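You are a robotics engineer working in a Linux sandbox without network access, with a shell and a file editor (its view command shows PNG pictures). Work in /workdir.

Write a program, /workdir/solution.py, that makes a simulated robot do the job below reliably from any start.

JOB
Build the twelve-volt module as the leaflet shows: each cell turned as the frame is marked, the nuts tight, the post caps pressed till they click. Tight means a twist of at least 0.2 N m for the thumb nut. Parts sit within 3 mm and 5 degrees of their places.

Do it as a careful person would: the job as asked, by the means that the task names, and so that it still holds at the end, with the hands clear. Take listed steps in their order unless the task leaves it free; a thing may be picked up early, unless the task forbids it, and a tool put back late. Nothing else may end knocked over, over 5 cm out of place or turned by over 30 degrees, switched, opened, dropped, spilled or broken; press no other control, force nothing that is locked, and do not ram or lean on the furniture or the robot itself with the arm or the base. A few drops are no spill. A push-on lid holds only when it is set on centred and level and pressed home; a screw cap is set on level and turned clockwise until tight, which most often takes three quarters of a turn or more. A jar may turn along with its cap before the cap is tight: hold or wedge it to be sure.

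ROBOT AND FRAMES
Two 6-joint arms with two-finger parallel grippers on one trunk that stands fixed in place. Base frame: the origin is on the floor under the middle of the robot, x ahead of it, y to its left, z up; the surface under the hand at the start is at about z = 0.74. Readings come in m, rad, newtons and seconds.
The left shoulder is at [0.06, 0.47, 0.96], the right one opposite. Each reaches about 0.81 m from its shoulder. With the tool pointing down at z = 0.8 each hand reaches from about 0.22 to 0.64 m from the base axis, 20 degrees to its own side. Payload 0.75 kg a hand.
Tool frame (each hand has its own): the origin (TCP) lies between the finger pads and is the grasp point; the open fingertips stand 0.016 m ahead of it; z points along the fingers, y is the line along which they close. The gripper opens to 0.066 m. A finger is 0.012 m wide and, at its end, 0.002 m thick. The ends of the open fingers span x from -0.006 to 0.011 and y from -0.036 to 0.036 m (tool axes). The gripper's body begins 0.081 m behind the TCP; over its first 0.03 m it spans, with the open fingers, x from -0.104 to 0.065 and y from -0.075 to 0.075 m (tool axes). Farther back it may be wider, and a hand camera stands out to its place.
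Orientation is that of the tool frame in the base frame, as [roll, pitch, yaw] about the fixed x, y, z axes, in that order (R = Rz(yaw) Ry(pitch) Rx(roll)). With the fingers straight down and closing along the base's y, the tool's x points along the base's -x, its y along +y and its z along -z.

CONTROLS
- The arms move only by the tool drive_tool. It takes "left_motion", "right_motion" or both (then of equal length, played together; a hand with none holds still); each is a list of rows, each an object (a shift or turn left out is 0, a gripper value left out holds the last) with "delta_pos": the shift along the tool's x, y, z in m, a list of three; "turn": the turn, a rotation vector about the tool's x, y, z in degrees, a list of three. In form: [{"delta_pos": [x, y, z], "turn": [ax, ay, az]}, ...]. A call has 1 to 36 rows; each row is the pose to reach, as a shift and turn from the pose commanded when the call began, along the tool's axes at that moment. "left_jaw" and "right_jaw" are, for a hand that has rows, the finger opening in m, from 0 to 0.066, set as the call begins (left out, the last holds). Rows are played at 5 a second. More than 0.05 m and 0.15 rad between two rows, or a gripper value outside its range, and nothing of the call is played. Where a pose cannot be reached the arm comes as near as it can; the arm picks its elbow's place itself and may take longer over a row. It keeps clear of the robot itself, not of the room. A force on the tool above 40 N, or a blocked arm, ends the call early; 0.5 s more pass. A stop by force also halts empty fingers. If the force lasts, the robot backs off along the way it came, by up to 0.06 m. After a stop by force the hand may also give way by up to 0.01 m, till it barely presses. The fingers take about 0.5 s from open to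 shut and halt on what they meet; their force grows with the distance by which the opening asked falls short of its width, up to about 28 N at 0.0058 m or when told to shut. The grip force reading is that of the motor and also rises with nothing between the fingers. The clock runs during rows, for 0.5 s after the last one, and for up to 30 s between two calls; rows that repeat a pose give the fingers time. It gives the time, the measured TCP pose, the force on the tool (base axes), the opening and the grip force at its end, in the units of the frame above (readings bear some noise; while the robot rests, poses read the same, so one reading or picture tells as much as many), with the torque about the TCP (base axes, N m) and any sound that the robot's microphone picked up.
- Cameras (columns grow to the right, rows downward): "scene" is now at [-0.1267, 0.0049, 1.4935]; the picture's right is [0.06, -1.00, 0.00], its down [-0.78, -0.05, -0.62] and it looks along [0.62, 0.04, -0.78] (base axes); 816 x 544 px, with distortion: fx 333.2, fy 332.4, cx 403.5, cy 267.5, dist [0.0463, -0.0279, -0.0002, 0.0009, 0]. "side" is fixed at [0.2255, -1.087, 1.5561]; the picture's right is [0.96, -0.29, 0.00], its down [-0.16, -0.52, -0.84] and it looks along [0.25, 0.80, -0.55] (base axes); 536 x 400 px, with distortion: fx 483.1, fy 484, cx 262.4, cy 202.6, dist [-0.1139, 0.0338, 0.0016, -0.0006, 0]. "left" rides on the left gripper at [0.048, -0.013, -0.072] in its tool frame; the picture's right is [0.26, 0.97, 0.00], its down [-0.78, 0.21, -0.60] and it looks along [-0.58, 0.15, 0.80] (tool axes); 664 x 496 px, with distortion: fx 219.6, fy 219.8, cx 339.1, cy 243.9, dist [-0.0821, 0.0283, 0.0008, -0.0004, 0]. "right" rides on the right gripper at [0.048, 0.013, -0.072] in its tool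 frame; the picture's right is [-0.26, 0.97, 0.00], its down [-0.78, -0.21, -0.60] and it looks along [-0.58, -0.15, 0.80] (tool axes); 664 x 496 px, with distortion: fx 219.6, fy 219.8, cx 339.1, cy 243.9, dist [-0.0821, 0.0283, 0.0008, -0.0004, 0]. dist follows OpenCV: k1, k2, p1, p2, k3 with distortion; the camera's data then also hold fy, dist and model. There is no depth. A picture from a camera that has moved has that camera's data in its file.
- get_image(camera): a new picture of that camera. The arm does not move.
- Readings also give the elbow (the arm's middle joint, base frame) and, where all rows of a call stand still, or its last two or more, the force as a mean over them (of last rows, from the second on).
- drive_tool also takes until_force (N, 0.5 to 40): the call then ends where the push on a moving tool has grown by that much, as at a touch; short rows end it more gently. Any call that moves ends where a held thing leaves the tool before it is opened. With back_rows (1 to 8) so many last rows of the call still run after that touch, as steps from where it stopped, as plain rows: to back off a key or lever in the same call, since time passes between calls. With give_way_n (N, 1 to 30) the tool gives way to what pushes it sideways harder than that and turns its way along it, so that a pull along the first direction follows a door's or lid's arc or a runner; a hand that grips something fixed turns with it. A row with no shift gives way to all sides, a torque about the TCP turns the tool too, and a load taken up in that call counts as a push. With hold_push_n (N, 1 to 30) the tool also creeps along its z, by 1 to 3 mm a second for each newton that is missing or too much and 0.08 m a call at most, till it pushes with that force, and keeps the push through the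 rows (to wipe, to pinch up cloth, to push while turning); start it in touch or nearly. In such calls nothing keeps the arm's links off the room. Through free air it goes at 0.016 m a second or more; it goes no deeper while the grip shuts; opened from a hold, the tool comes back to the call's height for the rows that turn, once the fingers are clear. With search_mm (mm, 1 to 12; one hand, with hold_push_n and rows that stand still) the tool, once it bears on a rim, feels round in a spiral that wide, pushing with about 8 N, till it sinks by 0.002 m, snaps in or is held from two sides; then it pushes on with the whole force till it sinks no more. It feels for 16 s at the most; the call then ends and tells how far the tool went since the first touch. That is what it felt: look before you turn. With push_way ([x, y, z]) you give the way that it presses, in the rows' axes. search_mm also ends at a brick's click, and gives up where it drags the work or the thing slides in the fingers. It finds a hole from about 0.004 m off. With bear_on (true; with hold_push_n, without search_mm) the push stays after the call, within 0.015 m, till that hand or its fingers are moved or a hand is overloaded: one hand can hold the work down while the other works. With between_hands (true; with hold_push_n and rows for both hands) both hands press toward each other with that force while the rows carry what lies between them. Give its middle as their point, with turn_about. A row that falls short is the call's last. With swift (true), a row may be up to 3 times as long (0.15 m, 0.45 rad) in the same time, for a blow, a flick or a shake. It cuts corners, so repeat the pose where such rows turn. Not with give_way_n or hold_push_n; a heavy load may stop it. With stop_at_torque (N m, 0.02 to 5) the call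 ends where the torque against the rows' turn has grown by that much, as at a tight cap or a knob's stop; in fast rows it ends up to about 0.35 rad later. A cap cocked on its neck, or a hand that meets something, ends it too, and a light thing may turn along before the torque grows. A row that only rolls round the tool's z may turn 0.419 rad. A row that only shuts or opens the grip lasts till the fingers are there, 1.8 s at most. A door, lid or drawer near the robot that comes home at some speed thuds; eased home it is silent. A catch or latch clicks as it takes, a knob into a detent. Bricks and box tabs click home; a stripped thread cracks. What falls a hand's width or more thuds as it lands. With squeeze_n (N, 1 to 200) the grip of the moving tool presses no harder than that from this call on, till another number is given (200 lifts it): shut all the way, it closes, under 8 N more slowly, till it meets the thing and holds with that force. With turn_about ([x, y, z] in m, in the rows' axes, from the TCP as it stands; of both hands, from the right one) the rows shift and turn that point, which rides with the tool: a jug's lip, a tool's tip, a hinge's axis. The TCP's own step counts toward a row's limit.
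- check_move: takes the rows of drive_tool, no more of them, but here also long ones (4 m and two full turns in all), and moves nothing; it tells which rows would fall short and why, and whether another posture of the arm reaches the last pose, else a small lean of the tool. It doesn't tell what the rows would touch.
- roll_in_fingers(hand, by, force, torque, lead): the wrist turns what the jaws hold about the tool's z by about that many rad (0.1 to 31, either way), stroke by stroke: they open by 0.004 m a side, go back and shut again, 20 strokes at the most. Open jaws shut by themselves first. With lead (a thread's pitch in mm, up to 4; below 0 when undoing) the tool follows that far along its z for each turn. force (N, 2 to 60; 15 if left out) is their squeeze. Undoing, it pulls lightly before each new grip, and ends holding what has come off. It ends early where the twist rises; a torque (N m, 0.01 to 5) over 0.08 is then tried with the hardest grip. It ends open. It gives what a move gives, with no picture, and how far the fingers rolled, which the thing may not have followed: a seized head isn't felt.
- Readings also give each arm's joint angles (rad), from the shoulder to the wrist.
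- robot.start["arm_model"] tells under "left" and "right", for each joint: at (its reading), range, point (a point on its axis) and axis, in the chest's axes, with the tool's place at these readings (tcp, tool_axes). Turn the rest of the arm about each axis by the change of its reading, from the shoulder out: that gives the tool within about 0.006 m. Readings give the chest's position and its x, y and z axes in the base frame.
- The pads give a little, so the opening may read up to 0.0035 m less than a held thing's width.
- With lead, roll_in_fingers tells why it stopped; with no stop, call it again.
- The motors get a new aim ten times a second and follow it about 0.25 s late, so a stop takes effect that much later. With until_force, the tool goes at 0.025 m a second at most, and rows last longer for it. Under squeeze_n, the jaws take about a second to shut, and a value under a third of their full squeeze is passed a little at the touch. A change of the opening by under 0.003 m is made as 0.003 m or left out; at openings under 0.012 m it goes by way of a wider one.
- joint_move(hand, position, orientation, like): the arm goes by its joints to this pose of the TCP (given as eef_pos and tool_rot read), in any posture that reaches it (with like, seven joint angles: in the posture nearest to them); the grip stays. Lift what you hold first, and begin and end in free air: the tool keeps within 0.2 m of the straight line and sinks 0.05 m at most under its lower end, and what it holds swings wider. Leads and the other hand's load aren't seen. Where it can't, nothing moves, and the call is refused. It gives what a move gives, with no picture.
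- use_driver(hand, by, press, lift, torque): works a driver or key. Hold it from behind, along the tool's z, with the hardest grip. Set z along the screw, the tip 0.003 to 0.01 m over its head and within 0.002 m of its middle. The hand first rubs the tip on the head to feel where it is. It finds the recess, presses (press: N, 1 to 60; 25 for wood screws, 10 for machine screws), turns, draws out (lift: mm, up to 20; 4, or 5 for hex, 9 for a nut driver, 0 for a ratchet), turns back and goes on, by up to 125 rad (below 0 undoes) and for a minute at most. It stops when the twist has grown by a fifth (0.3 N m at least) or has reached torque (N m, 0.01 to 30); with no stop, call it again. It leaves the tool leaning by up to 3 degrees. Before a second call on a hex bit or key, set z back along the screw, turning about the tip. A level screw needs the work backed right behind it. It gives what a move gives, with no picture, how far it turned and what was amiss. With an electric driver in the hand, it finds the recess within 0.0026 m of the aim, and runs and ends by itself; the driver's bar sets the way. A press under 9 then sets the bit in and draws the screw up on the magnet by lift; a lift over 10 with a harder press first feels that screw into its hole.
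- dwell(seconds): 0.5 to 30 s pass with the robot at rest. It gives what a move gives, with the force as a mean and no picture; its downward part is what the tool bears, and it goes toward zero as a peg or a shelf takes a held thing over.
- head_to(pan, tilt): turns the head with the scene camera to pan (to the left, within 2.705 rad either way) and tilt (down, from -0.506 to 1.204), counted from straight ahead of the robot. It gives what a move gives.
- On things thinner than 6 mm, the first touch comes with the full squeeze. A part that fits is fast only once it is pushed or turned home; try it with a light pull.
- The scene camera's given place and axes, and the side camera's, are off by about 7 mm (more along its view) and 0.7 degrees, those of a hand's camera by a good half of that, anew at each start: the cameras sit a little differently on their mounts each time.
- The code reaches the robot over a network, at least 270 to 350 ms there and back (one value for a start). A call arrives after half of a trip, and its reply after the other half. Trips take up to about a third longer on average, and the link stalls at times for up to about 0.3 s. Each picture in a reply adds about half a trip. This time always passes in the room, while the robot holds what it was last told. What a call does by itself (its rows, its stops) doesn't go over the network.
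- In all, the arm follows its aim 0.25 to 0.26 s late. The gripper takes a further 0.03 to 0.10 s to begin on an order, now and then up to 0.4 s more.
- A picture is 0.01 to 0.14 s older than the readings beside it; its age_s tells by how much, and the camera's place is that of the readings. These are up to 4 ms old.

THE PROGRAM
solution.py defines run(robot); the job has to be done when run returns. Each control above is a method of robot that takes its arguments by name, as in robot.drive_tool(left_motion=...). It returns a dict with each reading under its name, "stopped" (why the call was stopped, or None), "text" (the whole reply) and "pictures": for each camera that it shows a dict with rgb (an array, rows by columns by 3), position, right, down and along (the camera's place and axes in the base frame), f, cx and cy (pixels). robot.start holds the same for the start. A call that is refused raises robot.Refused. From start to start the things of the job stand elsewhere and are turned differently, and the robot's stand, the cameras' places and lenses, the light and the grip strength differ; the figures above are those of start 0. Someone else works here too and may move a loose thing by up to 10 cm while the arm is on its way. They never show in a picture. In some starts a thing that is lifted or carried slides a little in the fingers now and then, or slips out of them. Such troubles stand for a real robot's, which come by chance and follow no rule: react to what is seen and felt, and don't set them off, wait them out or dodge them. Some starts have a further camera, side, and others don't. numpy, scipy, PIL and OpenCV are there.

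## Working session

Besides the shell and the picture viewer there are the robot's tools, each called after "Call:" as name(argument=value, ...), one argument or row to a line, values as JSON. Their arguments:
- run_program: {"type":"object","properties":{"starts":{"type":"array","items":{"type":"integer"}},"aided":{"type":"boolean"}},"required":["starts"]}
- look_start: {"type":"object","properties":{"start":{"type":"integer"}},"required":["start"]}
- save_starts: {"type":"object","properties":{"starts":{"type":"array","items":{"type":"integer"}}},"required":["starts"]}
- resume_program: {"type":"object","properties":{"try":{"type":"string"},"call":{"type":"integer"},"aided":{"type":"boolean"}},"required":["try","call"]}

Start 0 reads:
time: 0.0
left_eef_pos: [0.2759, 0.089, 1.0602]
left_tool_rot: [3.131, -0.007, 3.14]
left_force: [-0.4, -0.2, 0.8]
left_moment: [-0.02, 0.02, 0.03]
left_width: 0.066
left_gripper_force: 0.0
left_joint angles: [1.054, 0.286, 0.0, 1.187, 0.002, 1.681, 1.052]
left_elbow: [0.1299, 0.3458, 1.2312]
right_eef_pos: [0.3191, -0.1531, 1.065]
right_tool_rot: [-3.131, -0.009, -3.138]
right_force: [-0.3, -0.2, -0.9]
right_moment: [0.04, -0.05, -0.01]
right_width: 0.066
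right_gripper_force: 0.0
right_joint angles: [0.885, 0.182, 0.0, 1.321, 0.002, 1.651, 0.881]
right_elbow: [0.1311, -0.383, 1.2439]
chest position: [0.0, -0.0, 0.9599]
chest axes: [[1.0, 0.0, 0.0], [0.0, 1.0, 0.0], [0.0, 0.0, 1.0]]
head pan, tilt: [0.059, 0.902]
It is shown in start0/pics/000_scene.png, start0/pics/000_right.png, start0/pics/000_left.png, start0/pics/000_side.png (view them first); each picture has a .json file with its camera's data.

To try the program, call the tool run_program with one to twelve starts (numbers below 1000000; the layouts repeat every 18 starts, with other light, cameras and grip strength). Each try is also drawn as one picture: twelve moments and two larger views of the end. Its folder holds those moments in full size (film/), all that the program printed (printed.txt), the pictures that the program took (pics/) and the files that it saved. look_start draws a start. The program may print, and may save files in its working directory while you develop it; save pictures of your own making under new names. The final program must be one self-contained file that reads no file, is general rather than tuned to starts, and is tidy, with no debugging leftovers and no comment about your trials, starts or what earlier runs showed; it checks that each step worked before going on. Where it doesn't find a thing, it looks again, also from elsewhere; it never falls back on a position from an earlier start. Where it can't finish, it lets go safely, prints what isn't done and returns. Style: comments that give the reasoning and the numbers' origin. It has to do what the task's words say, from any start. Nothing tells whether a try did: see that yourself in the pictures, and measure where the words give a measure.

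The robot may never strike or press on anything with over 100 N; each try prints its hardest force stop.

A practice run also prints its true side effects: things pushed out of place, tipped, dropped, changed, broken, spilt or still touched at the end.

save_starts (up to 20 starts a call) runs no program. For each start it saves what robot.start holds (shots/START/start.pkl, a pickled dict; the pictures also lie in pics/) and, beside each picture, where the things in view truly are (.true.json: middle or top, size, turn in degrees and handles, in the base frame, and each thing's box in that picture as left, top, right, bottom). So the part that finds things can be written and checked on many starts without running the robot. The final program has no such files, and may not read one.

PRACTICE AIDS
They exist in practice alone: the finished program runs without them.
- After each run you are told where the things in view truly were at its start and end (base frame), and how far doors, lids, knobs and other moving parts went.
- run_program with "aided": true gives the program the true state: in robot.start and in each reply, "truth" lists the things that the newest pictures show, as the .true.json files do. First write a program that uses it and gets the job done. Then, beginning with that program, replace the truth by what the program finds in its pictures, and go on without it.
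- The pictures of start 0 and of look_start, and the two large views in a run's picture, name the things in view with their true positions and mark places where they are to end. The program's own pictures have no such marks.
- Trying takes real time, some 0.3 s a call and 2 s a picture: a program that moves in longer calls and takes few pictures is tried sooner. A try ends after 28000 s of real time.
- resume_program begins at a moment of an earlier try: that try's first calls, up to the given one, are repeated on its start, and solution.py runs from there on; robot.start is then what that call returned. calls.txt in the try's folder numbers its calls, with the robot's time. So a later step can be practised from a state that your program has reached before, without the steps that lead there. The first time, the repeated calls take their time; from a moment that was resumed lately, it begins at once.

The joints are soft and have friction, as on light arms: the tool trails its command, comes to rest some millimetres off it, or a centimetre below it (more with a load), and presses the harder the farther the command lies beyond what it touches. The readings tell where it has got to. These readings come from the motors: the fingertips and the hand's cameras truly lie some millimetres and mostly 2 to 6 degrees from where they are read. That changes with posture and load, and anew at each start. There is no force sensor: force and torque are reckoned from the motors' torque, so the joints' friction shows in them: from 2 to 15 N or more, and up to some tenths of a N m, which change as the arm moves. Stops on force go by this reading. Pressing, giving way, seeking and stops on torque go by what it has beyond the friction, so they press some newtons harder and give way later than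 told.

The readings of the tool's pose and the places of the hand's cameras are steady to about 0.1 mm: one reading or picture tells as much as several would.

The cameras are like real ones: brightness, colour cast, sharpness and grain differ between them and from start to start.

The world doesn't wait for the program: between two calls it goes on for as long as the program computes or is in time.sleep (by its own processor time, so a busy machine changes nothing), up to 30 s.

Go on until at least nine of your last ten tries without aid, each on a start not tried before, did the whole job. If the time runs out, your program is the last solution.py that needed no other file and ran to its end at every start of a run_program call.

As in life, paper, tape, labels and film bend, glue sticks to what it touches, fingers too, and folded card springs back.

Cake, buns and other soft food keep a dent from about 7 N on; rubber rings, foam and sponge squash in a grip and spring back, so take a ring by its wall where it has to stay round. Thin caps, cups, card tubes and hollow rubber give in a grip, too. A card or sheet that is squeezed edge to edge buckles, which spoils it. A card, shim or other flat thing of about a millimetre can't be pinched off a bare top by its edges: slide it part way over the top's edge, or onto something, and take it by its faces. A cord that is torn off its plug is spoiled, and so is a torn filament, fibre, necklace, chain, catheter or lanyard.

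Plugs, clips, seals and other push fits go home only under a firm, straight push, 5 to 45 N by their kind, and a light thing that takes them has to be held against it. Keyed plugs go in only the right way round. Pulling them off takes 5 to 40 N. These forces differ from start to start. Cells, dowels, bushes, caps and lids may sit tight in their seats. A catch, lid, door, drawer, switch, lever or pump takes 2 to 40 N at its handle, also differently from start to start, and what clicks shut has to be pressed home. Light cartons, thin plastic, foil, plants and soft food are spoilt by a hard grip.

```bash
cd /workdir; ls -laR . | head -50; for f in start0/pics/*.json; do echo $f; cat $f; echo; done; nproc; free -g; python3 -c "import cv2, scipy, numpy; print(cv2.__version__, scipy.__version__, numpy.__version__)"; pip list 2>/dev/null
```

```text
.:
total 16
drwxr-xr-x  4 agent agent 4096 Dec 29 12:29 .
drwxr-xr-x 22 root  root  4096 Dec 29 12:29 ..
drwxr-xr-x  2 agent agent 4096 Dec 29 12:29 pics
drwxr-xr-x  3 agent agent 4096 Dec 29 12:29 start0

./pics:
total 8
drwxr-xr-x 2 agent agent 4096 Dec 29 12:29 .
drwxr-xr-x 4 agent agent 4096 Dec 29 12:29 ..

./start0:
total 12
drwxr-xr-x 3 agent agent 4096 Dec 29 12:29 .
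drwxr-xr-x 4 agent agent 4096 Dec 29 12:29 ..
drwxr-xr-x 2 agent agent 4096 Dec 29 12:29 pics

./start0/pics:
total 1784
drwxr-xr-x 2 agent agent   4096 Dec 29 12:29 .
drwxr-xr-x 3 agent agent   4096 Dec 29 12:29 ..
-rw-r--r-- 1 agent agent    275 Jan  1  1970 000_left.json
-rw-r--r-- 1 agent agent 403602 Jan  1  1970 000_left.png
-rw-r--r-- 1 agent agent    280 Jan  1  1970 000_right.json
-rw-r--r-- 1 agent agent 405577 Jan  1  1970 000_right.png
-rw-r--r-- 1 agent agent    275 Jan  1  1970 000_scene.json
-rw-r--r-- 1 agent agent 690441 Jan  1  1970 000_scene.png
-rw-r--r-- 1 agent agent    276 Jan  1  1970 000_side.json
-rw-r--r-- 1 agent agent 292278 Jan  1  1970 000_side.png
start0/pics/000_left.json
{"position": [0.2281, 0.0756, 1.133], "right": [-0.2531, 0.9674, 0.0117], "down": [0.7806, 0.197, 0.5932], "along": [0.5716, 0.1593, -0.8049], "f": 219.6, "cx": 339.1, "cy": 243.9, "fy": 219.8, "dist": [-0.0821, 0.0283, 0.0008, -0.0004, 0], "model": "radial", "age_s": 0.051}
start0/pics/000_right.json
{"position": [0.2716, -0.1399, 1.1375], "right": [0.2551, 0.9669, -0.0124], "down": [0.7812, -0.1985, 0.5919], "along": [0.5698, -0.1607, -0.8059], "f": 219.6, "cx": 339.1, "cy": 243.9, "fy": 219.8, "dist": [-0.0821, 0.0283, 0.0008, -0.0004, 0], "model": "radial", "age_s": 0.022}
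start0/pics/000_scene.json
{"position": [-0.1267, 0.0049, 1.4935], "right": [0.06, -0.9982, 0.0], "down": [-0.7831, -0.0471, -0.6201], "along": [0.619, 0.0372, -0.7845], "f": 333.2, "cx": 403.5, "cy": 267.5, "fy": 332.4, "dist": [0.0463, -0.0279, -0.0002, 0.0009, 0], "model": "radial", "age_s": 0.025}
start0/pics/000_side.json
{"position": [0.2255, -1.087, 1.5561], "right": [0.9555, -0.295, 0.0], "down": [-0.1619, -0.5244, -0.8359], "along": [0.2466, 0.7987, -0.5488], "f": 483.1, "cx": 262.4, "cy": 202.6, "fy": 484.0, "dist": [-0.1139, 0.0338, 0.0016, -0.0006, 0], "model": "radial", "age_s": 0.029}
2
               total        used        free      shared  buff/cache   available
Mem:               3           0           3           0           0           3
Swap:              0           0           0
4.12.0 1.16.1 2.3.5
```

View /workdir/start0/pics/000_scene.png

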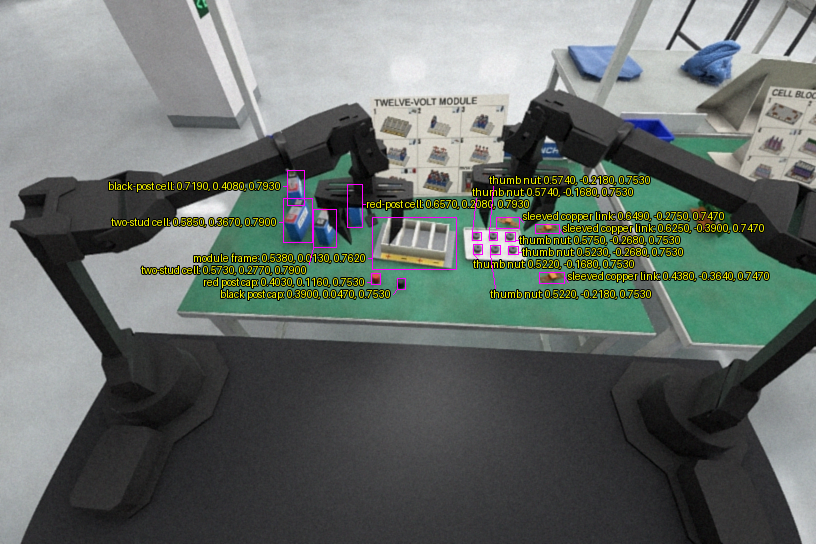

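View /workdir/start0/pics/000_right.png

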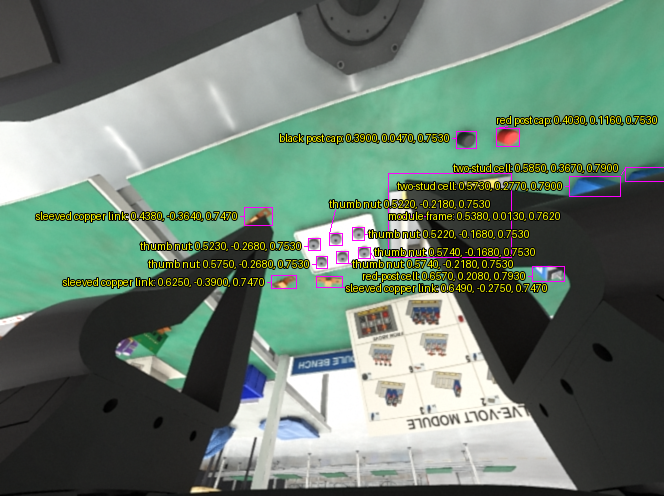

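View /workdir/start0/pics/000_left.png

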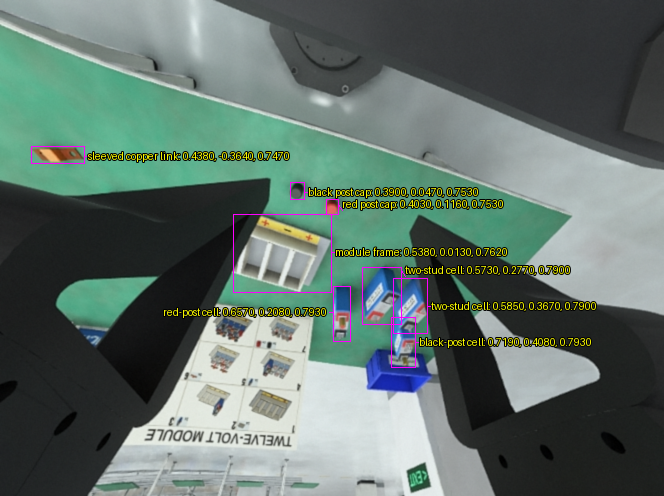

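View /workdir/start0/pics/000_side.png

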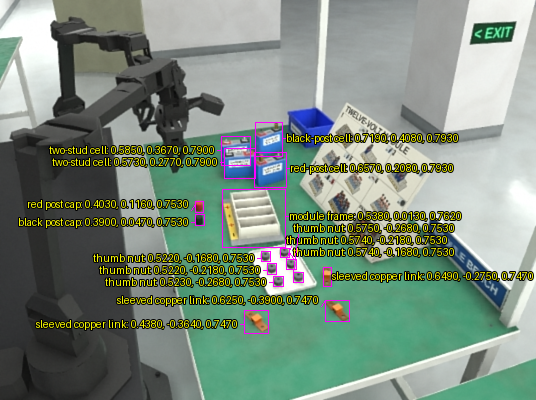

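Call:
save_starts(
  starts=[0,1,2,3,4,5,6,7,8,9,10,11,12,13,14,15,16,17],
)

```text
shots/0: start.pkl, pics/000_scene.true.json, pics/000_right.true.json, pics/000_left.true.json, pics/000_side.true.json
shots/1: start.pkl, pics/000_scene.true.json, pics/000_right.true.json, pics/000_left.true.json, pics/000_side.true.json
shots/2: start.pkl, pics/000_scene.true.json, pics/000_right.true.json, pics/000_left.true.json, pics/000_side.true.json
shots/3: start.pkl, pics/000_scene.true.json, pics/000_right.true.json, pics/000_left.true.json, pics/000_side.true.json
shots/4: start.pkl, pics/000_scene.true.json, pics/000_right.true.json, pics/000_left.true.json, pics/000_side.true.json
shots/5: start.pkl, pics/000_scene.true.json, pics/000_right.true.json, pics/000_left.true.json, pics/000_side.true.json
shots/6: start.pkl, pics/000_scene.true.json, pics/000_right.true.json, pics/000_left.true.json, pics/000_side.true.json
shots/7: start.pkl, pics/000_scene.true.json, pics/000_right.true.json, pics/000_left.true.json, pics/000_side.true.json
shots/8: start.pkl, pics/000_scene.true.json, pics/000_right.true.json, pics/000_left.true.json, pics/000_side.true.json
shots/9: start.pkl, pics/000_scene.true.json, pics/000_right.true.json, pics/000_left.true.json, pics/000_side.true.json
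shots/10: start.pkl, pics/000_scene.true.json, pics/000_right.true.json, pics/000_left.true.json, pics/000_side.true.json
shots/11: start.pkl, pics/000_scene.true.json, pics/000_right.true.json, pics/000_left.true.json, pics/000_side.true.json
shots/12: start.pkl, pics/000_scene.true.json, pics/000_right.true.json, pics/000_left.true.json, pics/000_side.true.json
shots/13: start.pkl, pics/000_scene.true.json, pics/000_right.true.json, pics/000_left.true.json, pics/000_side.true.json
shots/14: start.pkl, pics/000_scene.true.json, pics/000_right.true.json, pics/000_left.true.json, pics/000_side.true.json
shots/15: start.pkl, pics/000_scene.true.json, pics/000_right.true.json, pics/000_left.true.json, pics/000_side.true.json
shots/16: start.pkl, pics/000_scene.true.json, pics/000_right.true.json, pics/000_left.true.json, pics/000_side.true.json
shots/17: start.pkl, pics/000_scene.true.json, pics/000_right.true.json, pics/000_left.true.json, pics/000_side.true.json
```

```bash
cd /workdir; ls -R shots/0; cat shots/0/pics/000_scene.true.json; echo; python3 -c "
import pickle
d=pickle.load(open('shots/0/start.pkl','rb'))
for k,v in d.items():
    if k=='pictures':
        for c,p in v.items(): print(c,{a:(b.shape if a=='rgb' else b) for a,b in p.items()})
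    else: print(k,':',v)
"
```

```text
shots/0:
pics
start.pkl

shots/0/pics:
000_left.json
000_left.png
000_left.true.json
000_right.json
000_right.png
000_right.true.json
000_scene.json
000_scene.png
000_scene.true.json
000_side.json
000_side.png
000_side.true.json
{"time_s": 0.0, "things": [{"name": "module frame", "centre": [0.538, 0.013, 0.762], "size": [0.23, 0.146, 0.045], "yaw": -97.0, "tilt": 0, "foot_top_z": [0.74, 0.785], "box": [372, 217, 456, 269]}, {"name": "red-post cell", "centre": [0.657, 0.208, 0.793], "size": [0.034, 0.1, 0.107], "yaw": -78.0, "tilt": 0, "foot_top_z": [0.74, 0.847], "box": [347, 184, 362, 227]}, {"name": "two-stud cell", "centre": [0.573, 0.277, 0.79], "size": [0.034, 0.1, 0.1], "yaw": 82.0, "tilt": 0, "foot_top_z": [0.74, 0.839], "box": [313, 209, 336, 247]}, {"name": "two-stud cell", "centre": [0.585, 0.367, 0.79], "size": [0.034, 0.1, 0.1], "yaw": -96.0, "tilt": 0, "foot_top_z": [0.74, 0.839], "box": [283, 198, 312, 242]}, {"name": "black-post cell", "centre": [0.719, 0.408, 0.793], "size": [0.034, 0.1, 0.107], "yaw": -74.0, "tilt": 0, "foot_top_z": [0.74, 0.847], "box": [287, 170, 304, 205]}, {"name": "sleeved copper link", "centre": [0.649, -0.275, 0.747], "size": [0.066, 0.019, 0.014], "yaw": -112.0, "tilt": 0, "foot_top_z": [0.74, 0.754], "box": [496, 217, 519, 228]}, {"name": "sleeved copper link", "centre": [0.625, -0.39, 0.747], "size": [0.066, 0.019, 0.014], "yaw": -76.0, "tilt": 0, "foot_top_z": [0.74, 0.754], "box": [535, 224, 559, 233]}, {"name": "sleeved copper link", "centre": [0.438, -0.364, 0.747], "size": [0.066, 0.019, 0.014], "yaw": -71.0, "tilt": 0, "foot_top_z": [0.74, 0.754], "box": [539, 272, 564, 283]}, {"name": "thumb nut", "centre": [0.522, -0.168, 0.753], "size": [0.025, 0.024, 0.018], "yaw": -89.0, "tilt":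 0, "foot_top_z": [0.744, 0.762], "box": [473, 244, 482, 254]}, {"name": "thumb nut", "centre": [0.522, -0.218, 0.753], "size": [0.025, 0.024, 0.018], "yaw": -89.0, "tilt": 0, "foot_top_z": [0.744, 0.762], "box": [490, 245, 500, 254]}, {"name": "thumb nut", "centre": [0.523, -0.268, 0.753], "size": [0.025, 0.024, 0.018], "yaw": -89.0, "tilt": 0, "foot_top_z": [0.744, 0.762], "box": [508, 246, 518, 254]}, {"name": "thumb nut", "centre": [0.574, -0.168, 0.753], "size": [0.025, 0.024, 0.018], "yaw": -89.0, "tilt": 0, "foot_top_z": [0.744, 0.762], "box": [472, 232, 481, 240]}, {"name": "thumb nut", "centre": [0.574, -0.218, 0.753], "size": [0.025, 0.024, 0.018], "yaw": -89.0, "tilt": 0, "foot_top_z": [0.744, 0.762], "box": [489, 232, 497, 240]}, {"name": "thumb nut", "centre": [0.575, -0.268, 0.753], "size": [0.025, 0.024, 0.018], "yaw": -89.0, "tilt": 0, "foot_top_z": [0.744, 0.762], "box": [505, 232, 515, 241]}, {"name": "red post cap", "centre": [0.403, 0.116, 0.753], "size": [0.022, 0.022, 0.026], "yaw": -88.0, "tilt": 0, "foot_top_z": [0.74, 0.766], "box": [371, 273, 380, 284]}, {"name": "black post cap", "centre": [0.39, 0.047, 0.753], "size": [0.022, 0.022, 0.026], "yaw": -106.0, "tilt": 0, "foot_top_z": [0.74, 0.766], "box": [397, 278, 405, 289]}]}
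stopped : None
text : time: 0.0
left_eef_pos: [0.2759, 0.089, 1.0602]
left_tool_rot: [3.131, -0.007, 3.14]
left_force: [-0.4, -0.2, 0.8]
left_moment: [-0.02, 0.02, 0.03]
left_width: 0.066
left_gripper_force: 0.0
left_joint angles: [1.054, 0.286, 0.0, 1.187, 0.002, 1.681, 1.052]
left_elbow: [0.1299, 0.3458, 1.2312]
right_eef_pos: [0.3191, -0.1531, 1.065]
right_tool_rot: [-3.131, -0.009, -3.138]
right_force: [-0.3, -0.2, -0.9]
right_moment: [0.04, -0.05, -0.01]
right_width: 0.066
right_gripper_force: 0.0
right_joint angles: [0.885, 0.182, 0.0, 1.321, 0.002, 1.651, 0.881]
right_elbow: [0.1311, -0.383, 1.2439]
chest position: [0.0, -0.0, 0.9599]
chest axes: [[1.0, 0.0, 0.0], [0.0, 1.0, 0.0], [0.0, 0.0, 1.0]]
head pan, tilt: [0.059, 0.902]
time : 0.0
left_eef_pos : [0.2759, 0.089, 1.0602]
left_tool_rot : [3.131, -0.007, 3.14]
left_force : [-0.4, -0.2, 0.8]
left_moment : [-0.02, 0.02, 0.03]
left_width : 0.066
left_gripper_force : 0.0
left_joint angles : [1.054, 0.286, 0.0, 1.187, 0.002, 1.681, 1.052]
left_elbow : [0.1299, 0.3458, 1.2312]
right_eef_pos : [0.3191, -0.1531, 1.065]
right_tool_rot : [-3.131, -0.009, -3.138]
right_force : [-0.3, -0.2, -0.9]
right_moment : [0.04, -0.05, -0.01]
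right_width : 0.066
right_gripper_force : 0.0
right_joint angles : [0.885, 0.182, 0.0, 1.321, 0.002, 1.651, 0.881]
right_elbow : [0.1311, -0.383, 1.2439]
chest position : [0.0, -0.0, 0.9599]
chest axes : [[1.0, 0.0, 0.0], [0.0, 1.0, 0.0], [0.0, 0.0, 1.0]]
head pan, tilt : [0.059, 0.902]
scene {'position': array([-0.1267,  0.0049,  1.4935]), 'right': array([ 0.06  , -0.9982,  0.    ]), 'down': array([-0.7831, -0.0471, -0.6201]), 'along': array([ 0.619 ,  0.0372, -0.7845]), 'f': 333.2, 'cx': 403.5, 'cy': 267.5, 'fy': 332.4, 'dist': array([ 0.0463, -0.0279, -0.0002,  0.0009,  0.    ]), 'model': 'radial', 'age_s': 0.025, 'rgb': (544, 816, 3)}
right {'position': array([ 0.2716, -0.1399,  1.1375]), 'right': array([ 0.2551,  0.9669, -0.0124]), 'down': array([ 0.7812, -0.1985,  0.5919]), 'along': array([ 0.5698, -0.1607, -0.8059]), 'f': 219.6, 'cx': 339.1, 'cy': 243.9, 'fy': 219.8, 'dist': array([-0.0821,  0.0283,  0.0008, -0.0004,  0.    ]), 'model': 'radial', 'age_s': 0.022, 'rgb': (496, 664, 3)}
left {'position': array([0.2281, 0.0756, 1.133 ]), 'right': array([-0.2531,  0.9674,  0.0117]), 'down': array([0.7806, 0.197 , 0.5932]), 'along': array([ 0.5716,  0.1593, -0.8049]), 'f': 219.6, 'cx': 339.1, 'cy': 243.9, 'fy': 219.8, 'dist': array([-0.0821,  0.0283,  0.0008, -0.0004,  0.    ]), 'model': 'radial', 'age_s': 0.051, 'rgb': (496, 664, 3)}
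side {'position': array([ 0.2255, -1.087 ,  1.5561]), 'right': array([ 0.9555, -0.295 ,  0.    ]), 'down': array([-0.1619, -0.5244, -0.8359]), 'along': array([ 0.2466,  0.7987, -0.5488]), 'f': 483.1, 'cx': 262.4, 'cy': 202.6, 'fy': 484.0, 'dist': array([-0.1139,  0.0338,  0.0016, -0.0006,  0.    ]), 'model': 'radial', 'age_s': 0.029, 'rgb': (400, 536, 3)}
arm_model : {'left': {'at': [1.05488, 0.28693, 0.0, 1.18717, 0.0014, 1.68093, 1.05331], 'range': [[-3.05433, 3.05433], [-1.81514, 1.22173], [0.0, 0.0], [0.03491, 3.10669], [-3.05433, 3.05433], [-1.8326, 2.19911], [-3.05433, 3.05433]], 'point': [[0.06, 0.47, -0.048], [0.06, 0.47, 0.0], [0.06, 0.47, 0.0], [0.1301, 0.3465, 0.2709], [0.2283, 0.1733, 0.2902], [0.2774, 0.0867, 0.2999], [0.2766, 0.0879, 0.1951]], 'axis': [[0.0, 0.0, -1.0], [0.8698, 0.4933, 0.0], [0.0, 0.0, 0.0], [0.8698, 0.4933, 0.0], [-0.491, 0.8658, -0.0966], [0.8699, 0.4932, -0.0013], [0.0077, -0.011, 0.9999]], 'slides': [False, False, False, False, False, False, False], 'tcp': [0.2759, 0.0889, 0.1001], 'tool_axes': [[-1.0, 0.0009, 0.007], [0.001, 0.9999, 0.011], [-0.007, 0.011, -0.9999]]}, 'right': {'at': [0.88488, 0.18169, 0.0, 1.32174, 0.00105, 1.65178, 0.88122], 'range': [[-3.05433, 3.05433], [-1.81514, 1.22173], [0.0, 0.0], [0.03491, 3.10669], [-3.05433, 3.05433], [-1.8326, 2.19911], [-3.05433, 3.05433]], 'point': [[0.06, -0.47, -0.0481], [0.06, -0.47, 0.0], [0.06, -0.47, 0.0], [0.1314, -0.3827, 0.2843], [0.2578, -0.2283, 0.2978], [0.321, -0.1511, 0.3045], [0.32, -0.1522, 0.1998]], 'axis': [[0.0, 0.0, 1.0], [-0.7738, 0.6334, 0.0], [0.0, 0.0, 0.0], [-0.7738, 0.6334, 0.0], [0.632, 0.772, 0.0674], [-0.7739, 0.6334, 0.0011], [-0.0094, -0.0098, -0.9999]], 'slides': [False, False, False, False, False, False, False], 'tcp': [0.3192, -0.1531, 0.1048], 'tool_axes':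 [[-1.0, -0.0028, 0.0087], [-0.0029, 0.9999, -0.0098], [-0.0086, -0.0098, -0.9999]]}}
```

View /workdir/shots/0/pics/000_scene.png

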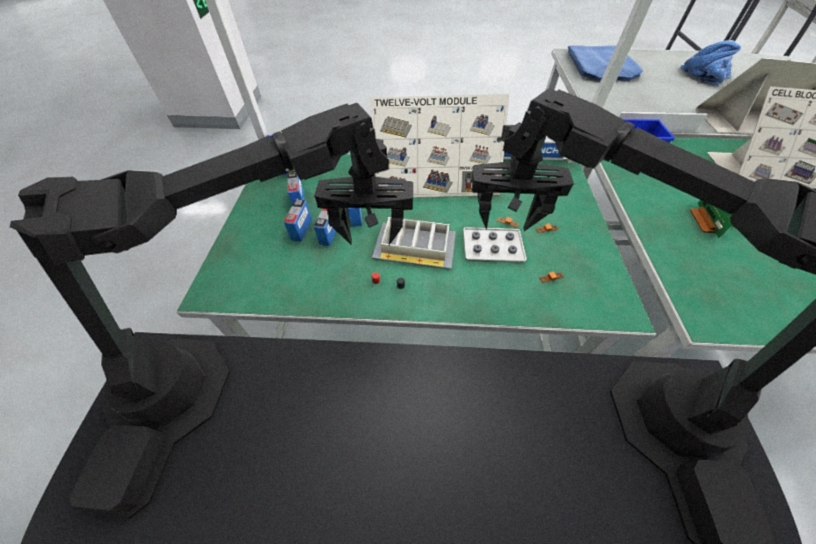

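```bash
cd /workdir; cat > summ.py <<'E'
import json,glob,pickle,numpy as np,cv2
for s in range(18):
    T={}
    for f in glob.glob(f'shots/{s}/pics/*.true.json'):
        for t in json.load(open(f))['things']:
            T[(t['name'],tuple(t['centre']))]=t
    d=pickle.load(open(f'shots/{s}/start.pkl','rb'))
    print('start',s,d['left_eef_pos'],d['right_eef_pos'],d['head pan, tilt'],list(d['pictures']))
    short={'module frame':'F','red-post cell':'Cr','two-stud cell':'C','black-post cell':'Cb','sleeved copper link':'L','thumb nut':'n','red post cap':'kr','black post cap':'kb'}
    print('   ',' '.join(f"{short.get(k[0],k[0])}({t['centre'][0]:.2f},{t['centre'][1]:.2f},{t['yaw']:.0f})" for k,t in sorted(T.items())), 'z',set(t['foot_top_z'][0] for t in T.values()), set(tuple(t['size']) for t in T.values()) if s<2 else '')
ims=[]
for s in range(18):
    im=cv2.imread(f'shots/{s}/pics/000_scene.png')[60:360,160:680]
    cv2.putText(im,str(s),(5,25),0,0.9,(0,0,255),2)
    ims.append(im)
for k in range(2):
    cv2.imwrite(f'pics/all{k}.png',np.vstack([np.hstack(ims[9*k+3*i:9*k+3*i+3]) for i in range(3)]))
E
python3 summ.py
```

```text
start 0 [0.2759, 0.089, 1.0602] [0.3191, -0.1531, 1.065] [0.059, 0.902] ['scene', 'right', 'left', 'side']
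    kb(0.39,0.05,-106) Cb(0.72,0.41,-74) F(0.54,0.01,-97) kr(0.40,0.12,-88) Cr(0.66,0.21,-78) L(0.44,-0.36,-71) L(0.62,-0.39,-76) L(0.65,-0.28,-112) n(0.52,-0.22,-89) n(0.52,-0.17,-89) n(0.52,-0.27,-89) n(0.57,-0.22,-89) n(0.57,-0.17,-89) n(0.57,-0.27,-89) C(0.57,0.28,82) C(0.58,0.37,-96) z {0.74, 0.744} {(0.025, 0.024, 0.018), (0.23, 0.146, 0.045), (0.034, 0.1, 0.107), (0.034, 0.1, 0.1), (0.022, 0.022, 0.026), (0.066, 0.019, 0.014)}
start 1 [0.2789, 0.0798, 1.0625] [0.3731, -0.1891, 0.998] [0.073, 0.691] ['scene', 'right', 'left', 'side']
    kb(0.39,-0.03,-102) Cb(0.59,0.45,-91) F(0.55,0.00,-91) kr(0.42,0.05,-86) Cr(0.56,0.21,-55) L(0.42,-0.37,-81) L(0.61,-0.24,-90) L(0.66,-0.39,-99) n(0.48,-0.27,-97) n(0.49,-0.22,-97) n(0.49,-0.17,-97) n(0.53,-0.28,-97) n(0.54,-0.23,-97) n(0.54,-0.18,-97) C(0.58,0.31,84) C(0.62,0.37,-100) z {0.74, 0.744} {(0.025, 0.024, 0.018), (0.23, 0.146, 0.045), (0.034, 0.1, 0.107), (0.034, 0.1, 0.1), (0.022, 0.022, 0.026), (0.066, 0.019, 0.014)}
start 2 [0.3529, 0.0277, 0.9922] [0.3837, -0.3934, 1.0288] [-0.15, 0.887] ['scene', 'right', 'left', 'side']
    kb(0.39,-0.14,-83) Cb(0.73,0.22,-92) F(0.56,-0.09,-100) kr(0.40,-0.05,-64) Cr(0.64,0.12,-77) L(0.46,-0.37,-88) L(0.62,-0.50,-72) L(0.73,-0.36,-67) n(0.53,-0.27,-87) n(0.54,-0.32,-87) n(0.54,-0.37,-87) n(0.59,-0.27,-87) n(0.59,-0.32,-87) n(0.59,-0.37,-87) C(0.49,0.13,54) C(0.53,0.21,-83) z {0.74, 0.744} 
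start 3 [0.2771, 0.0856, 1.0516] [0.3606, -0.2115, 1.0541] [-0.129, 0.653] ['scene', 'right', 'left', 'side']
    kb(0.42,0.00,-88) Cb(0.62,0.48,-68) F(0.52,0.04,-90) kr(0.40,0.09,-92) Cr(0.68,0.12,-81) L(0.61,-0.36,-76) L(0.64,-0.26,-85) L(0.71,-0.28,-68) n(0.46,-0.17,-71) n(0.48,-0.22,-71) n(0.49,-0.27,-71) n(0.51,-0.15,-71) n(0.53,-0.20,-71) n(0.54,-0.25,-71) C(0.52,0.28,72) C(0.64,0.35,-127) z {0.74, 0.744} 
start 4 [0.2674, 0.1128, 1.0639] [0.3659, -0.2026, 1.0183] [-0.175, 0.908] ['scene', 'right', 'left', 'side']
    kb(0.41,0.05,-105) Cb(0.70,0.42,-93) F(0.59,0.04,-76) kr(0.45,0.05,-91) Cr(0.67,0.23,-96) L(0.45,-0.40,-112) L(0.65,-0.41,-122) L(0.72,-0.31,-102) n(0.51,-0.18,-63) n(0.53,-0.22,-63) n(0.56,-0.27,-63) n(0.56,-0.15,-63) n(0.58,-0.20,-63) n(0.60,-0.24,-63) C(0.58,0.30,74) C(0.74,0.35,-110) z {0.74, 0.744} 
start 5 [0.2609, 0.1275, 1.0841] [0.2762, -0.0894, 1.0647] [0.3, 0.77] ['scene', 'right', 'left', 'side']
    kb(0.40,0.16,-64) Cb(0.48,0.48,-93) F(0.55,0.14,-105) kr(0.42,0.02,-78) Cr(0.54,0.31,-85) L(0.40,-0.18,-52) L(0.63,-0.15,-72) L(0.64,-0.26,-93) n(0.49,-0.05,-87) n(0.50,-0.10,-87) n(0.50,-0.15,-87) n(0.55,-0.05,-87) n(0.55,-0.10,-87) n(0.55,-0.15,-87) C(0.59,0.39,108) C(0.65,0.47,-88) z {0.74, 0.744} 
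start 6 [0.3516, 0.0389, 1.0161] [0.3558, -0.2199, 0.9922] [-0.18, 0.939] ['scene', 'right', 'left', 'side']
    kb(0.33,0.02,-52) Cb(0.59,0.34,-86) F(0.54,-0.04,-81) kr(0.37,0.07,-74) Cr(0.62,0.14,-74) L(0.44,-0.39,-84) L(0.54,-0.43,-109) L(0.69,-0.33,-121) n(0.51,-0.32,-96) n(0.51,-0.27,-96) n(0.52,-0.22,-96) n(0.56,-0.33,-96) n(0.56,-0.28,-96) n(0.57,-0.23,-96) C(0.49,0.24,112) C(0.64,0.27,-81) z {0.74, 0.744} 
start 7 [0.3476, 0.0693, 1.0154] [0.395, -0.2331, 1.029] [0.188, 0.801] ['scene', 'right', 'left', 'side']
    kb(0.40,-0.01,-88) Cb(0.57,0.37,-116) F(0.53,0.03,-96) kr(0.38,0.06,-109) Cr(0.67,0.21,-109) L(0.47,-0.38,-105) L(0.62,-0.32,-82) L(0.68,-0.34,-55) n(0.48,-0.16,-86) n(0.48,-0.21,-86) n(0.48,-0.26,-86) n(0.53,-0.16,-86) n(0.53,-0.21,-86) n(0.54,-0.26,-86) C(0.54,0.28,-84) C(0.69,0.30,96) z {0.74, 0.744} 
start 8 [0.2867, 0.0452, 1.0529] [0.4334, -0.3574, 0.9956] [-0.131, 1.018] ['scene', 'right', 'left', 'side']
    kb(0.38,-0.04,-101) Cb(0.47,0.21,-124) F(0.52,-0.12,-93) kr(0.34,-0.08,-83) Cr(0.47,0.10,-114) L(0.47,-0.55,-86) L(0.62,-0.49,-71) L(0.67,-0.54,-99) n(0.43,-0.32,-87) n(0.43,-0.37,-87) n(0.44,-0.42,-87) n(0.48,-0.32,-87) n(0.49,-0.37,-87) n(0.49,-0.42,-87) C(0.60,0.23,-81) C(0.65,0.15,83) z {0.74, 0.744} 
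start 9 [0.3416, 0.0939, 0.9995] [0.3103, -0.1707, 1.0728] [0.061, 0.681] ['scene', 'right', 'left', 'side']
    kb(0.45,0.03,-64) Cb(0.70,0.41,-63) F(0.60,-0.03,-85) kr(0.47,-0.06,-61) Cr(0.61,0.15,-122) L(0.63,-0.42,-102) L(0.68,-0.36,-73) L(0.74,-0.43,-108) n(0.47,-0.23,-86) n(0.48,-0.28,-86) n(0.48,-0.33,-86) n(0.53,-0.23,-86) n(0.53,-0.28,-86) n(0.53,-0.33,-86) C(0.55,0.32,-73) C(0.58,0.25,99) z {0.74, 0.744} 
start 10 [0.3494, 0.0593, 1.0111] [0.3475, -0.2752, 1.0882] [-0.126, 0.895] ['scene', 'right', 'left', 'side']
    kb(0.36,-0.07,-119) Cb(0.58,0.37,-103) F(0.54,-0.09,-93) kr(0.38,-0.15,-93) Cr(0.63,0.06,-92) L(0.45,-0.43,-110) L(0.71,-0.34,-63) L(0.72,-0.48,-104) n(0.57,-0.33,-90) n(0.57,-0.28,-90) n(0.57,-0.38,-90) n(0.62,-0.33,-90) n(0.62,-0.28,-90) n(0.62,-0.38,-90) C(0.52,0.29,-89) C(0.65,0.17,77) z {0.74, 0.744} 
start 11 [0.2864, 0.0474, 1.0554] [0.333, -0.2528, 1.0233] [0.042, 0.883] ['scene', 'right', 'left', 'side']
    kb(0.38,-0.02,-120) Cb(0.51,0.27,-86) F(0.57,-0.08,-103) kr(0.38,-0.08,-106) Cr(0.67,0.11,-110) L(0.46,-0.50,-106) L(0.46,-0.37,-76) L(0.64,-0.50,-85) n(0.57,-0.38,-93) n(0.58,-0.33,-93) n(0.58,-0.28,-93) n(0.62,-0.38,-93) n(0.63,-0.33,-93) n(0.63,-0.28,-93) C(0.51,0.17,100) C(0.65,0.27,-69) z {0.74, 0.744} 
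start 12 [0.3399, 0.0998, 1.0244] [0.3675, -0.1998, 0.9908] [-0.058, 0.899] ['scene', 'right', 'left', 'side']
    kb(0.42,0.01,-105) Cb(0.53,0.49,-75) F(0.53,0.03,-87) kr(0.37,0.02,-89) Cr(0.55,0.22,-60) L(0.40,-0.34,-111) L(0.47,-0.41,-106) L(0.69,-0.30,-122) n(0.52,-0.24,-109) n(0.54,-0.20,-109) n(0.55,-0.15,-109) n(0.57,-0.26,-109) n(0.58,-0.21,-109) n(0.60,-0.17,-109) C(0.58,0.38,-97) C(0.68,0.28,105) z {0.74, 0.744} 
start 13 [0.3288, 0.1317, 1.0031] [0.3891, -0.1521, 0.9617] [0.082, 1.042] ['scene', 'right', 'left', 'side']
    kb(0.46,0.12,-107) Cb(0.51,0.49,-64) F(0.59,0.08,-87) kr(0.39,-0.01,-99) Cr(0.61,0.25,-87) L(0.47,-0.35,-64) L(0.62,-0.33,-80) L(0.65,-0.23,-60) n(0.46,-0.19,-100) n(0.47,-0.14,-100) n(0.48,-0.09,-100) n(0.52,-0.20,-100) n(0.52,-0.15,-100) n(0.53,-0.10,-100) C(0.59,0.32,82) C(0.67,0.43,-77) z {0.74, 0.744} 
start 14 [0.3485, 0.6876, 0.9551] [0.3652, -0.2036, 1.0049] [0.084, 0.757] ['scene', 'right', 'left', 'side']
    kb(0.40,-0.01,-102) Cb(0.65,0.48,-108) F(0.54,0.01,-89) kr(0.43,0.09,-80) Cr(0.62,0.18,-80) L(0.63,-0.41,-77) L(0.67,-0.32,-88) L(0.77,-0.36,-69) n(0.51,-0.17,-80) n(0.52,-0.22,-80) n(0.53,-0.27,-80) n(0.56,-0.16,-80) n(0.57,-0.21,-80) n(0.58,-0.26,-80) C(0.59,0.27,90) C(0.61,0.35,-111) z {0.74, 0.744} 
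start 15 [0.3268, 0.1363, 1.0327] [0.3113, -0.1689, 1.053] [-0.152, 0.995] ['scene', 'right', 'left', 'side']
    kb(0.41,0.00,-82) Cb(0.56,0.50,-111) F(0.58,0.04,-81) kr(0.44,0.11,-64) Cr(0.60,0.21,-96) L(0.55,-0.38,-88) L(0.66,-0.38,-111) L(0.73,-0.33,-119) n(0.49,-0.25,-110) n(0.51,-0.21,-110) n(0.52,-0.16,-110) n(0.54,-0.27,-110) n(0.56,-0.22,-110) n(0.57,-0.18,-110) C(0.60,0.27,85) C(0.60,0.38,-90) z {0.74, 0.744} 
start 16 [0.3436, 0.6989, 1.0538] [0.3174, -0.1573, 1.058] [0.091, 0.648] ['scene', 'right', 'left', 'side']
    kb(0.42,-0.01,-90) Cb(0.64,0.48,-60) F(0.59,0.02,-90) kr(0.47,0.10,-97) Cr(0.50,0.18,-95) L(0.42,-0.27,-91) L(0.64,-0.25,-94) L(0.68,-0.33,-81) n(0.50,-0.17,-86) n(0.50,-0.22,-86) n(0.50,-0.27,-86) n(0.55,-0.17,-86) n(0.55,-0.22,-86) n(0.56,-0.27,-86) C(0.61,0.27,87) C(0.63,0.38,-91) z {0.74, 0.744} 
start 17 [0.3516, 0.0413, 0.9839] [0.3544, -0.3005, 1.0874] [-0.213, 0.703] ['scene', 'right', 'left', 'side']
    kb(0.47,-0.16,-80) Cb(0.66,0.31,-93) F(0.56,-0.00,-88) kr(0.37,0.01,-94) Cr(0.66,0.16,-80) L(0.47,-0.46,-129) L(0.58,-0.42,-65) L(0.77,-0.40,-76) n(0.54,-0.22,-80) n(0.55,-0.27,-80) n(0.56,-0.32,-80) n(0.59,-0.21,-80) n(0.60,-0.26,-80) n(0.61,-0.31,-80) C(0.48,0.20,97) C(0.53,0.30,-81) z {0.74, 0.744} 
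```

View /workdir/pics/all0.png

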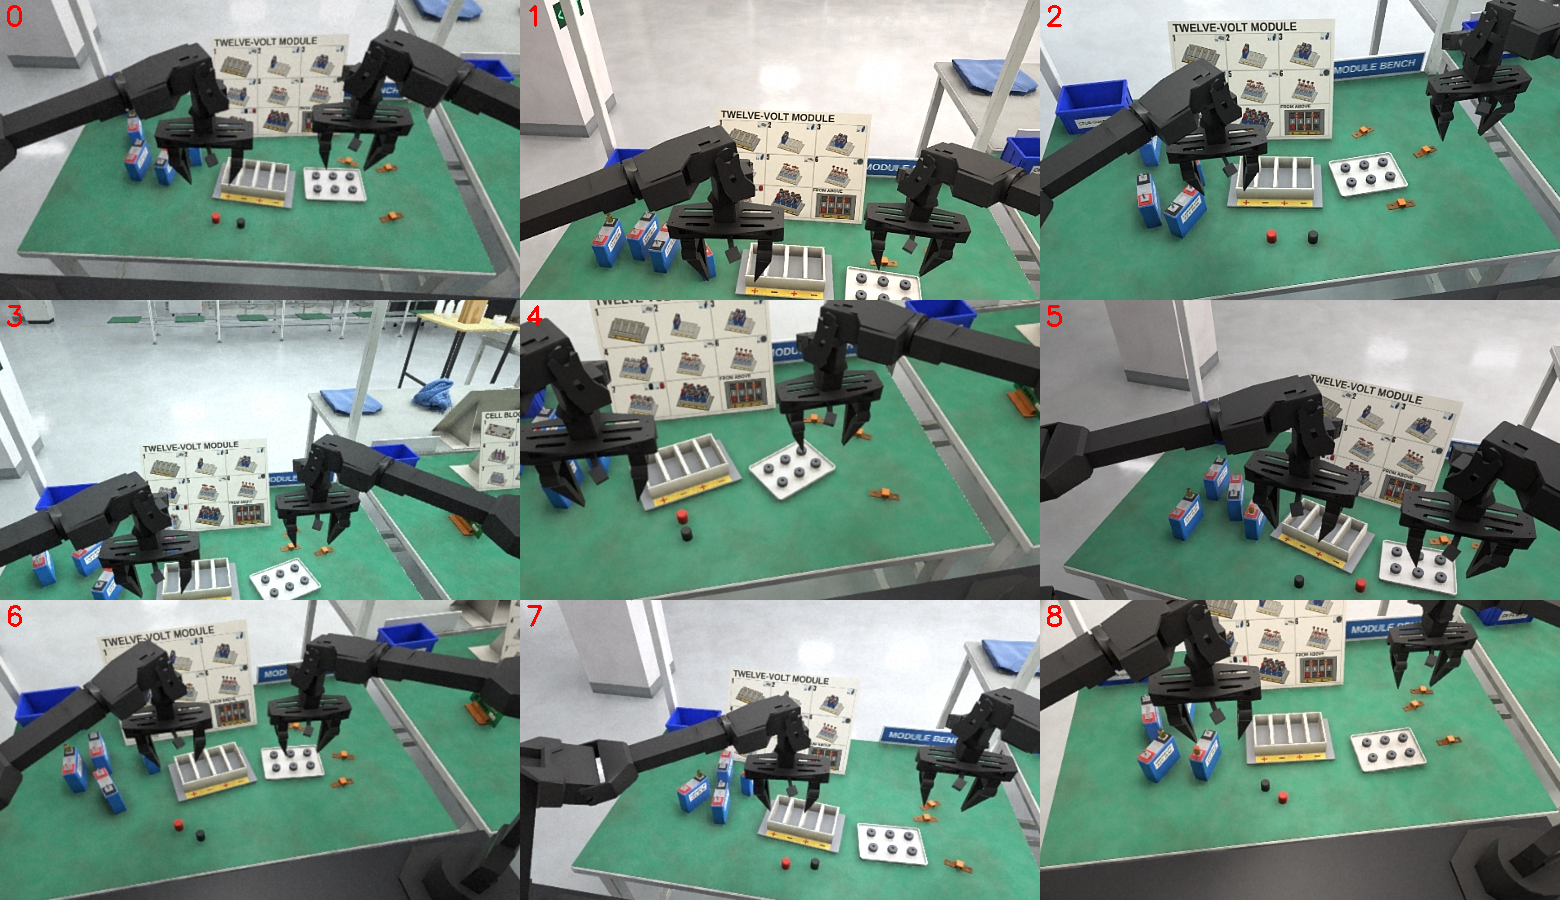

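View /workdir/pics/all1.png

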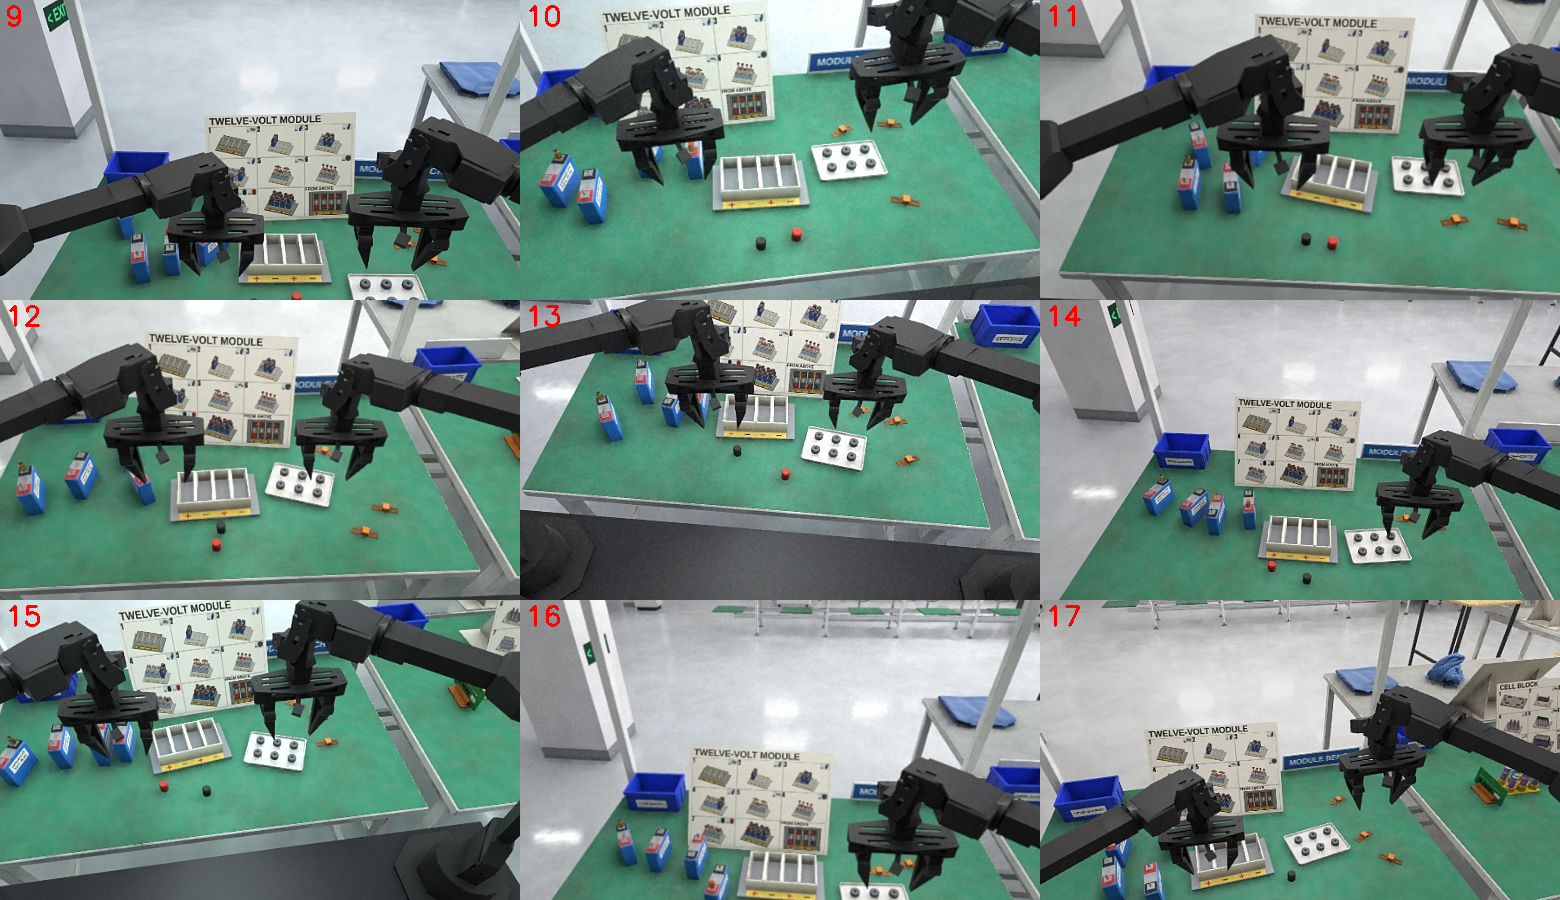

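```bash
mkdir -p /workdir/dev; cd /workdir; cat > dev/base0.py <<'E'
import numpy as np, cv2, pickle, time
from scipy.spatial.transform import Rotation as Rot

def rpy(r): return Rot.from_euler('xyz', r).as_matrix()
def down(yaw=0.0, pitch=0.0):
    # yaw: deg about base z; pitch: deg, fingers lean forward
    R0=np.diag([-1.,1.,-1.])
    return Rot.from_euler('z',yaw,degrees=True).as_matrix()@Rot.from_euler('y',-pitch,degrees=True).as_matrix()@R0
class Arm:
    def __init__(s, robot, name):
        s.robot=robot; s.n=name; s.last=robot.start
        s.p=np.array(robot.start[name+'_eef_pos']); s.R=rpy(robot.start[name+'_tool_rot'])
    def rows(s,p,R,step=0.04,ang=0.13):
        d=s.R.T@(np.array(p)-s.p); rv=Rot.from_matrix(s.R.T@R).as_rotvec()
        n=int(max(1,np.ceil(np.linalg.norm(d)/step),np.ceil(np.linalg.norm(rv)/ang)))
        return [dict(delta_pos=(d*k/n).tolist(),turn=np.degrees(rv*k/n).tolist()) for k in range(1,n+1)]
    def go(s,p,R=None,jaw=None,step=0.04,hold=0,**kw):
        R=s.R if R is None else R
        rows=s.rows(p,R,step); rows+= [rows[-1]]*hold
        a={s.n+'_motion':rows}
        if jaw is not None: a[s.n+'_jaw']=jaw
        r=s.robot.drive_tool(**a,**kw)
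        s.p=np.array(p,float); s.R=R; s.last=r
        return r
E
cat dev/base0.py > solution.py; cat >> solution.py <<'E'
def run(robot):
    L=Arm(robot,'left'); R=Arm(robot,'right')
    t=time.time()
    r=R.go([0.35,-0.45,1.05],down(0))
    print(r['text']); print(r.keys(), list(r['pictures']))
    print(robot.start.get('truth'))
    for p,pitch,yaw in [([0.55,0.02,1.0],20,-10),([0.62,0.07,0.97],20,-10),([0.62,-0.05,0.97],20,-10),([0.64,0.08,0.90],20,-10),([0.64,0.0,0.90],20,-10),([0.64,-0.08,0.90],20,-10),([0.66,0.08,0.86],10,-10),([0.66,0.0,0.86],10,-10),([0.66,-0.08,0.86],10,-10),([0.5,0.0,0.87],-20,0),([0.52,0.0,0.84],-20,0),([0.5,0.1,0.95],0,0),([0.56,0.25,0.93],0,0),([0.58,0.25,0.90],-20,0),([0.5,0.3,1.0],0,0),([0.3,0.5,1.05],0,0)]:
        r=L.go(p,down(yaw,pitch),hold=2)
        print(p,r['left_eef_pos'],r['left_tool_rot'],r['stopped'],r['time'],list(r['pictures']),time.time()-t)
        if 'left' not in r['pictures']: robot.get_image(camera='left')
    for p,pitch,yaw in [([0.5,-0.22,0.85],0,0),([0.52,-0.22,0.80],0,0),([0.44,-0.364,0.80],0,0),([0.44,-0.364,0.78],0,60),([0.39,0.05,0.81],0,30),([0.35,-0.45,1.05],0,0)]:
        r=R.go(p,down(yaw,pitch),hold=2)
        print(p,r['right_eef_pos'],r['right_tool_rot'],r['stopped'],r['time'],list(r['pictures']),time.time()-t)
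        if 'right' not in r['pictures']: robot.get_image(camera='right')
    r=robot.get_image(camera='scene'); print(r['text'])
    r=robot.check_move(left_motion=[dict(delta_pos=[-0.6,0,0.2])]); print(r)
E
```

```text
(no output)
```

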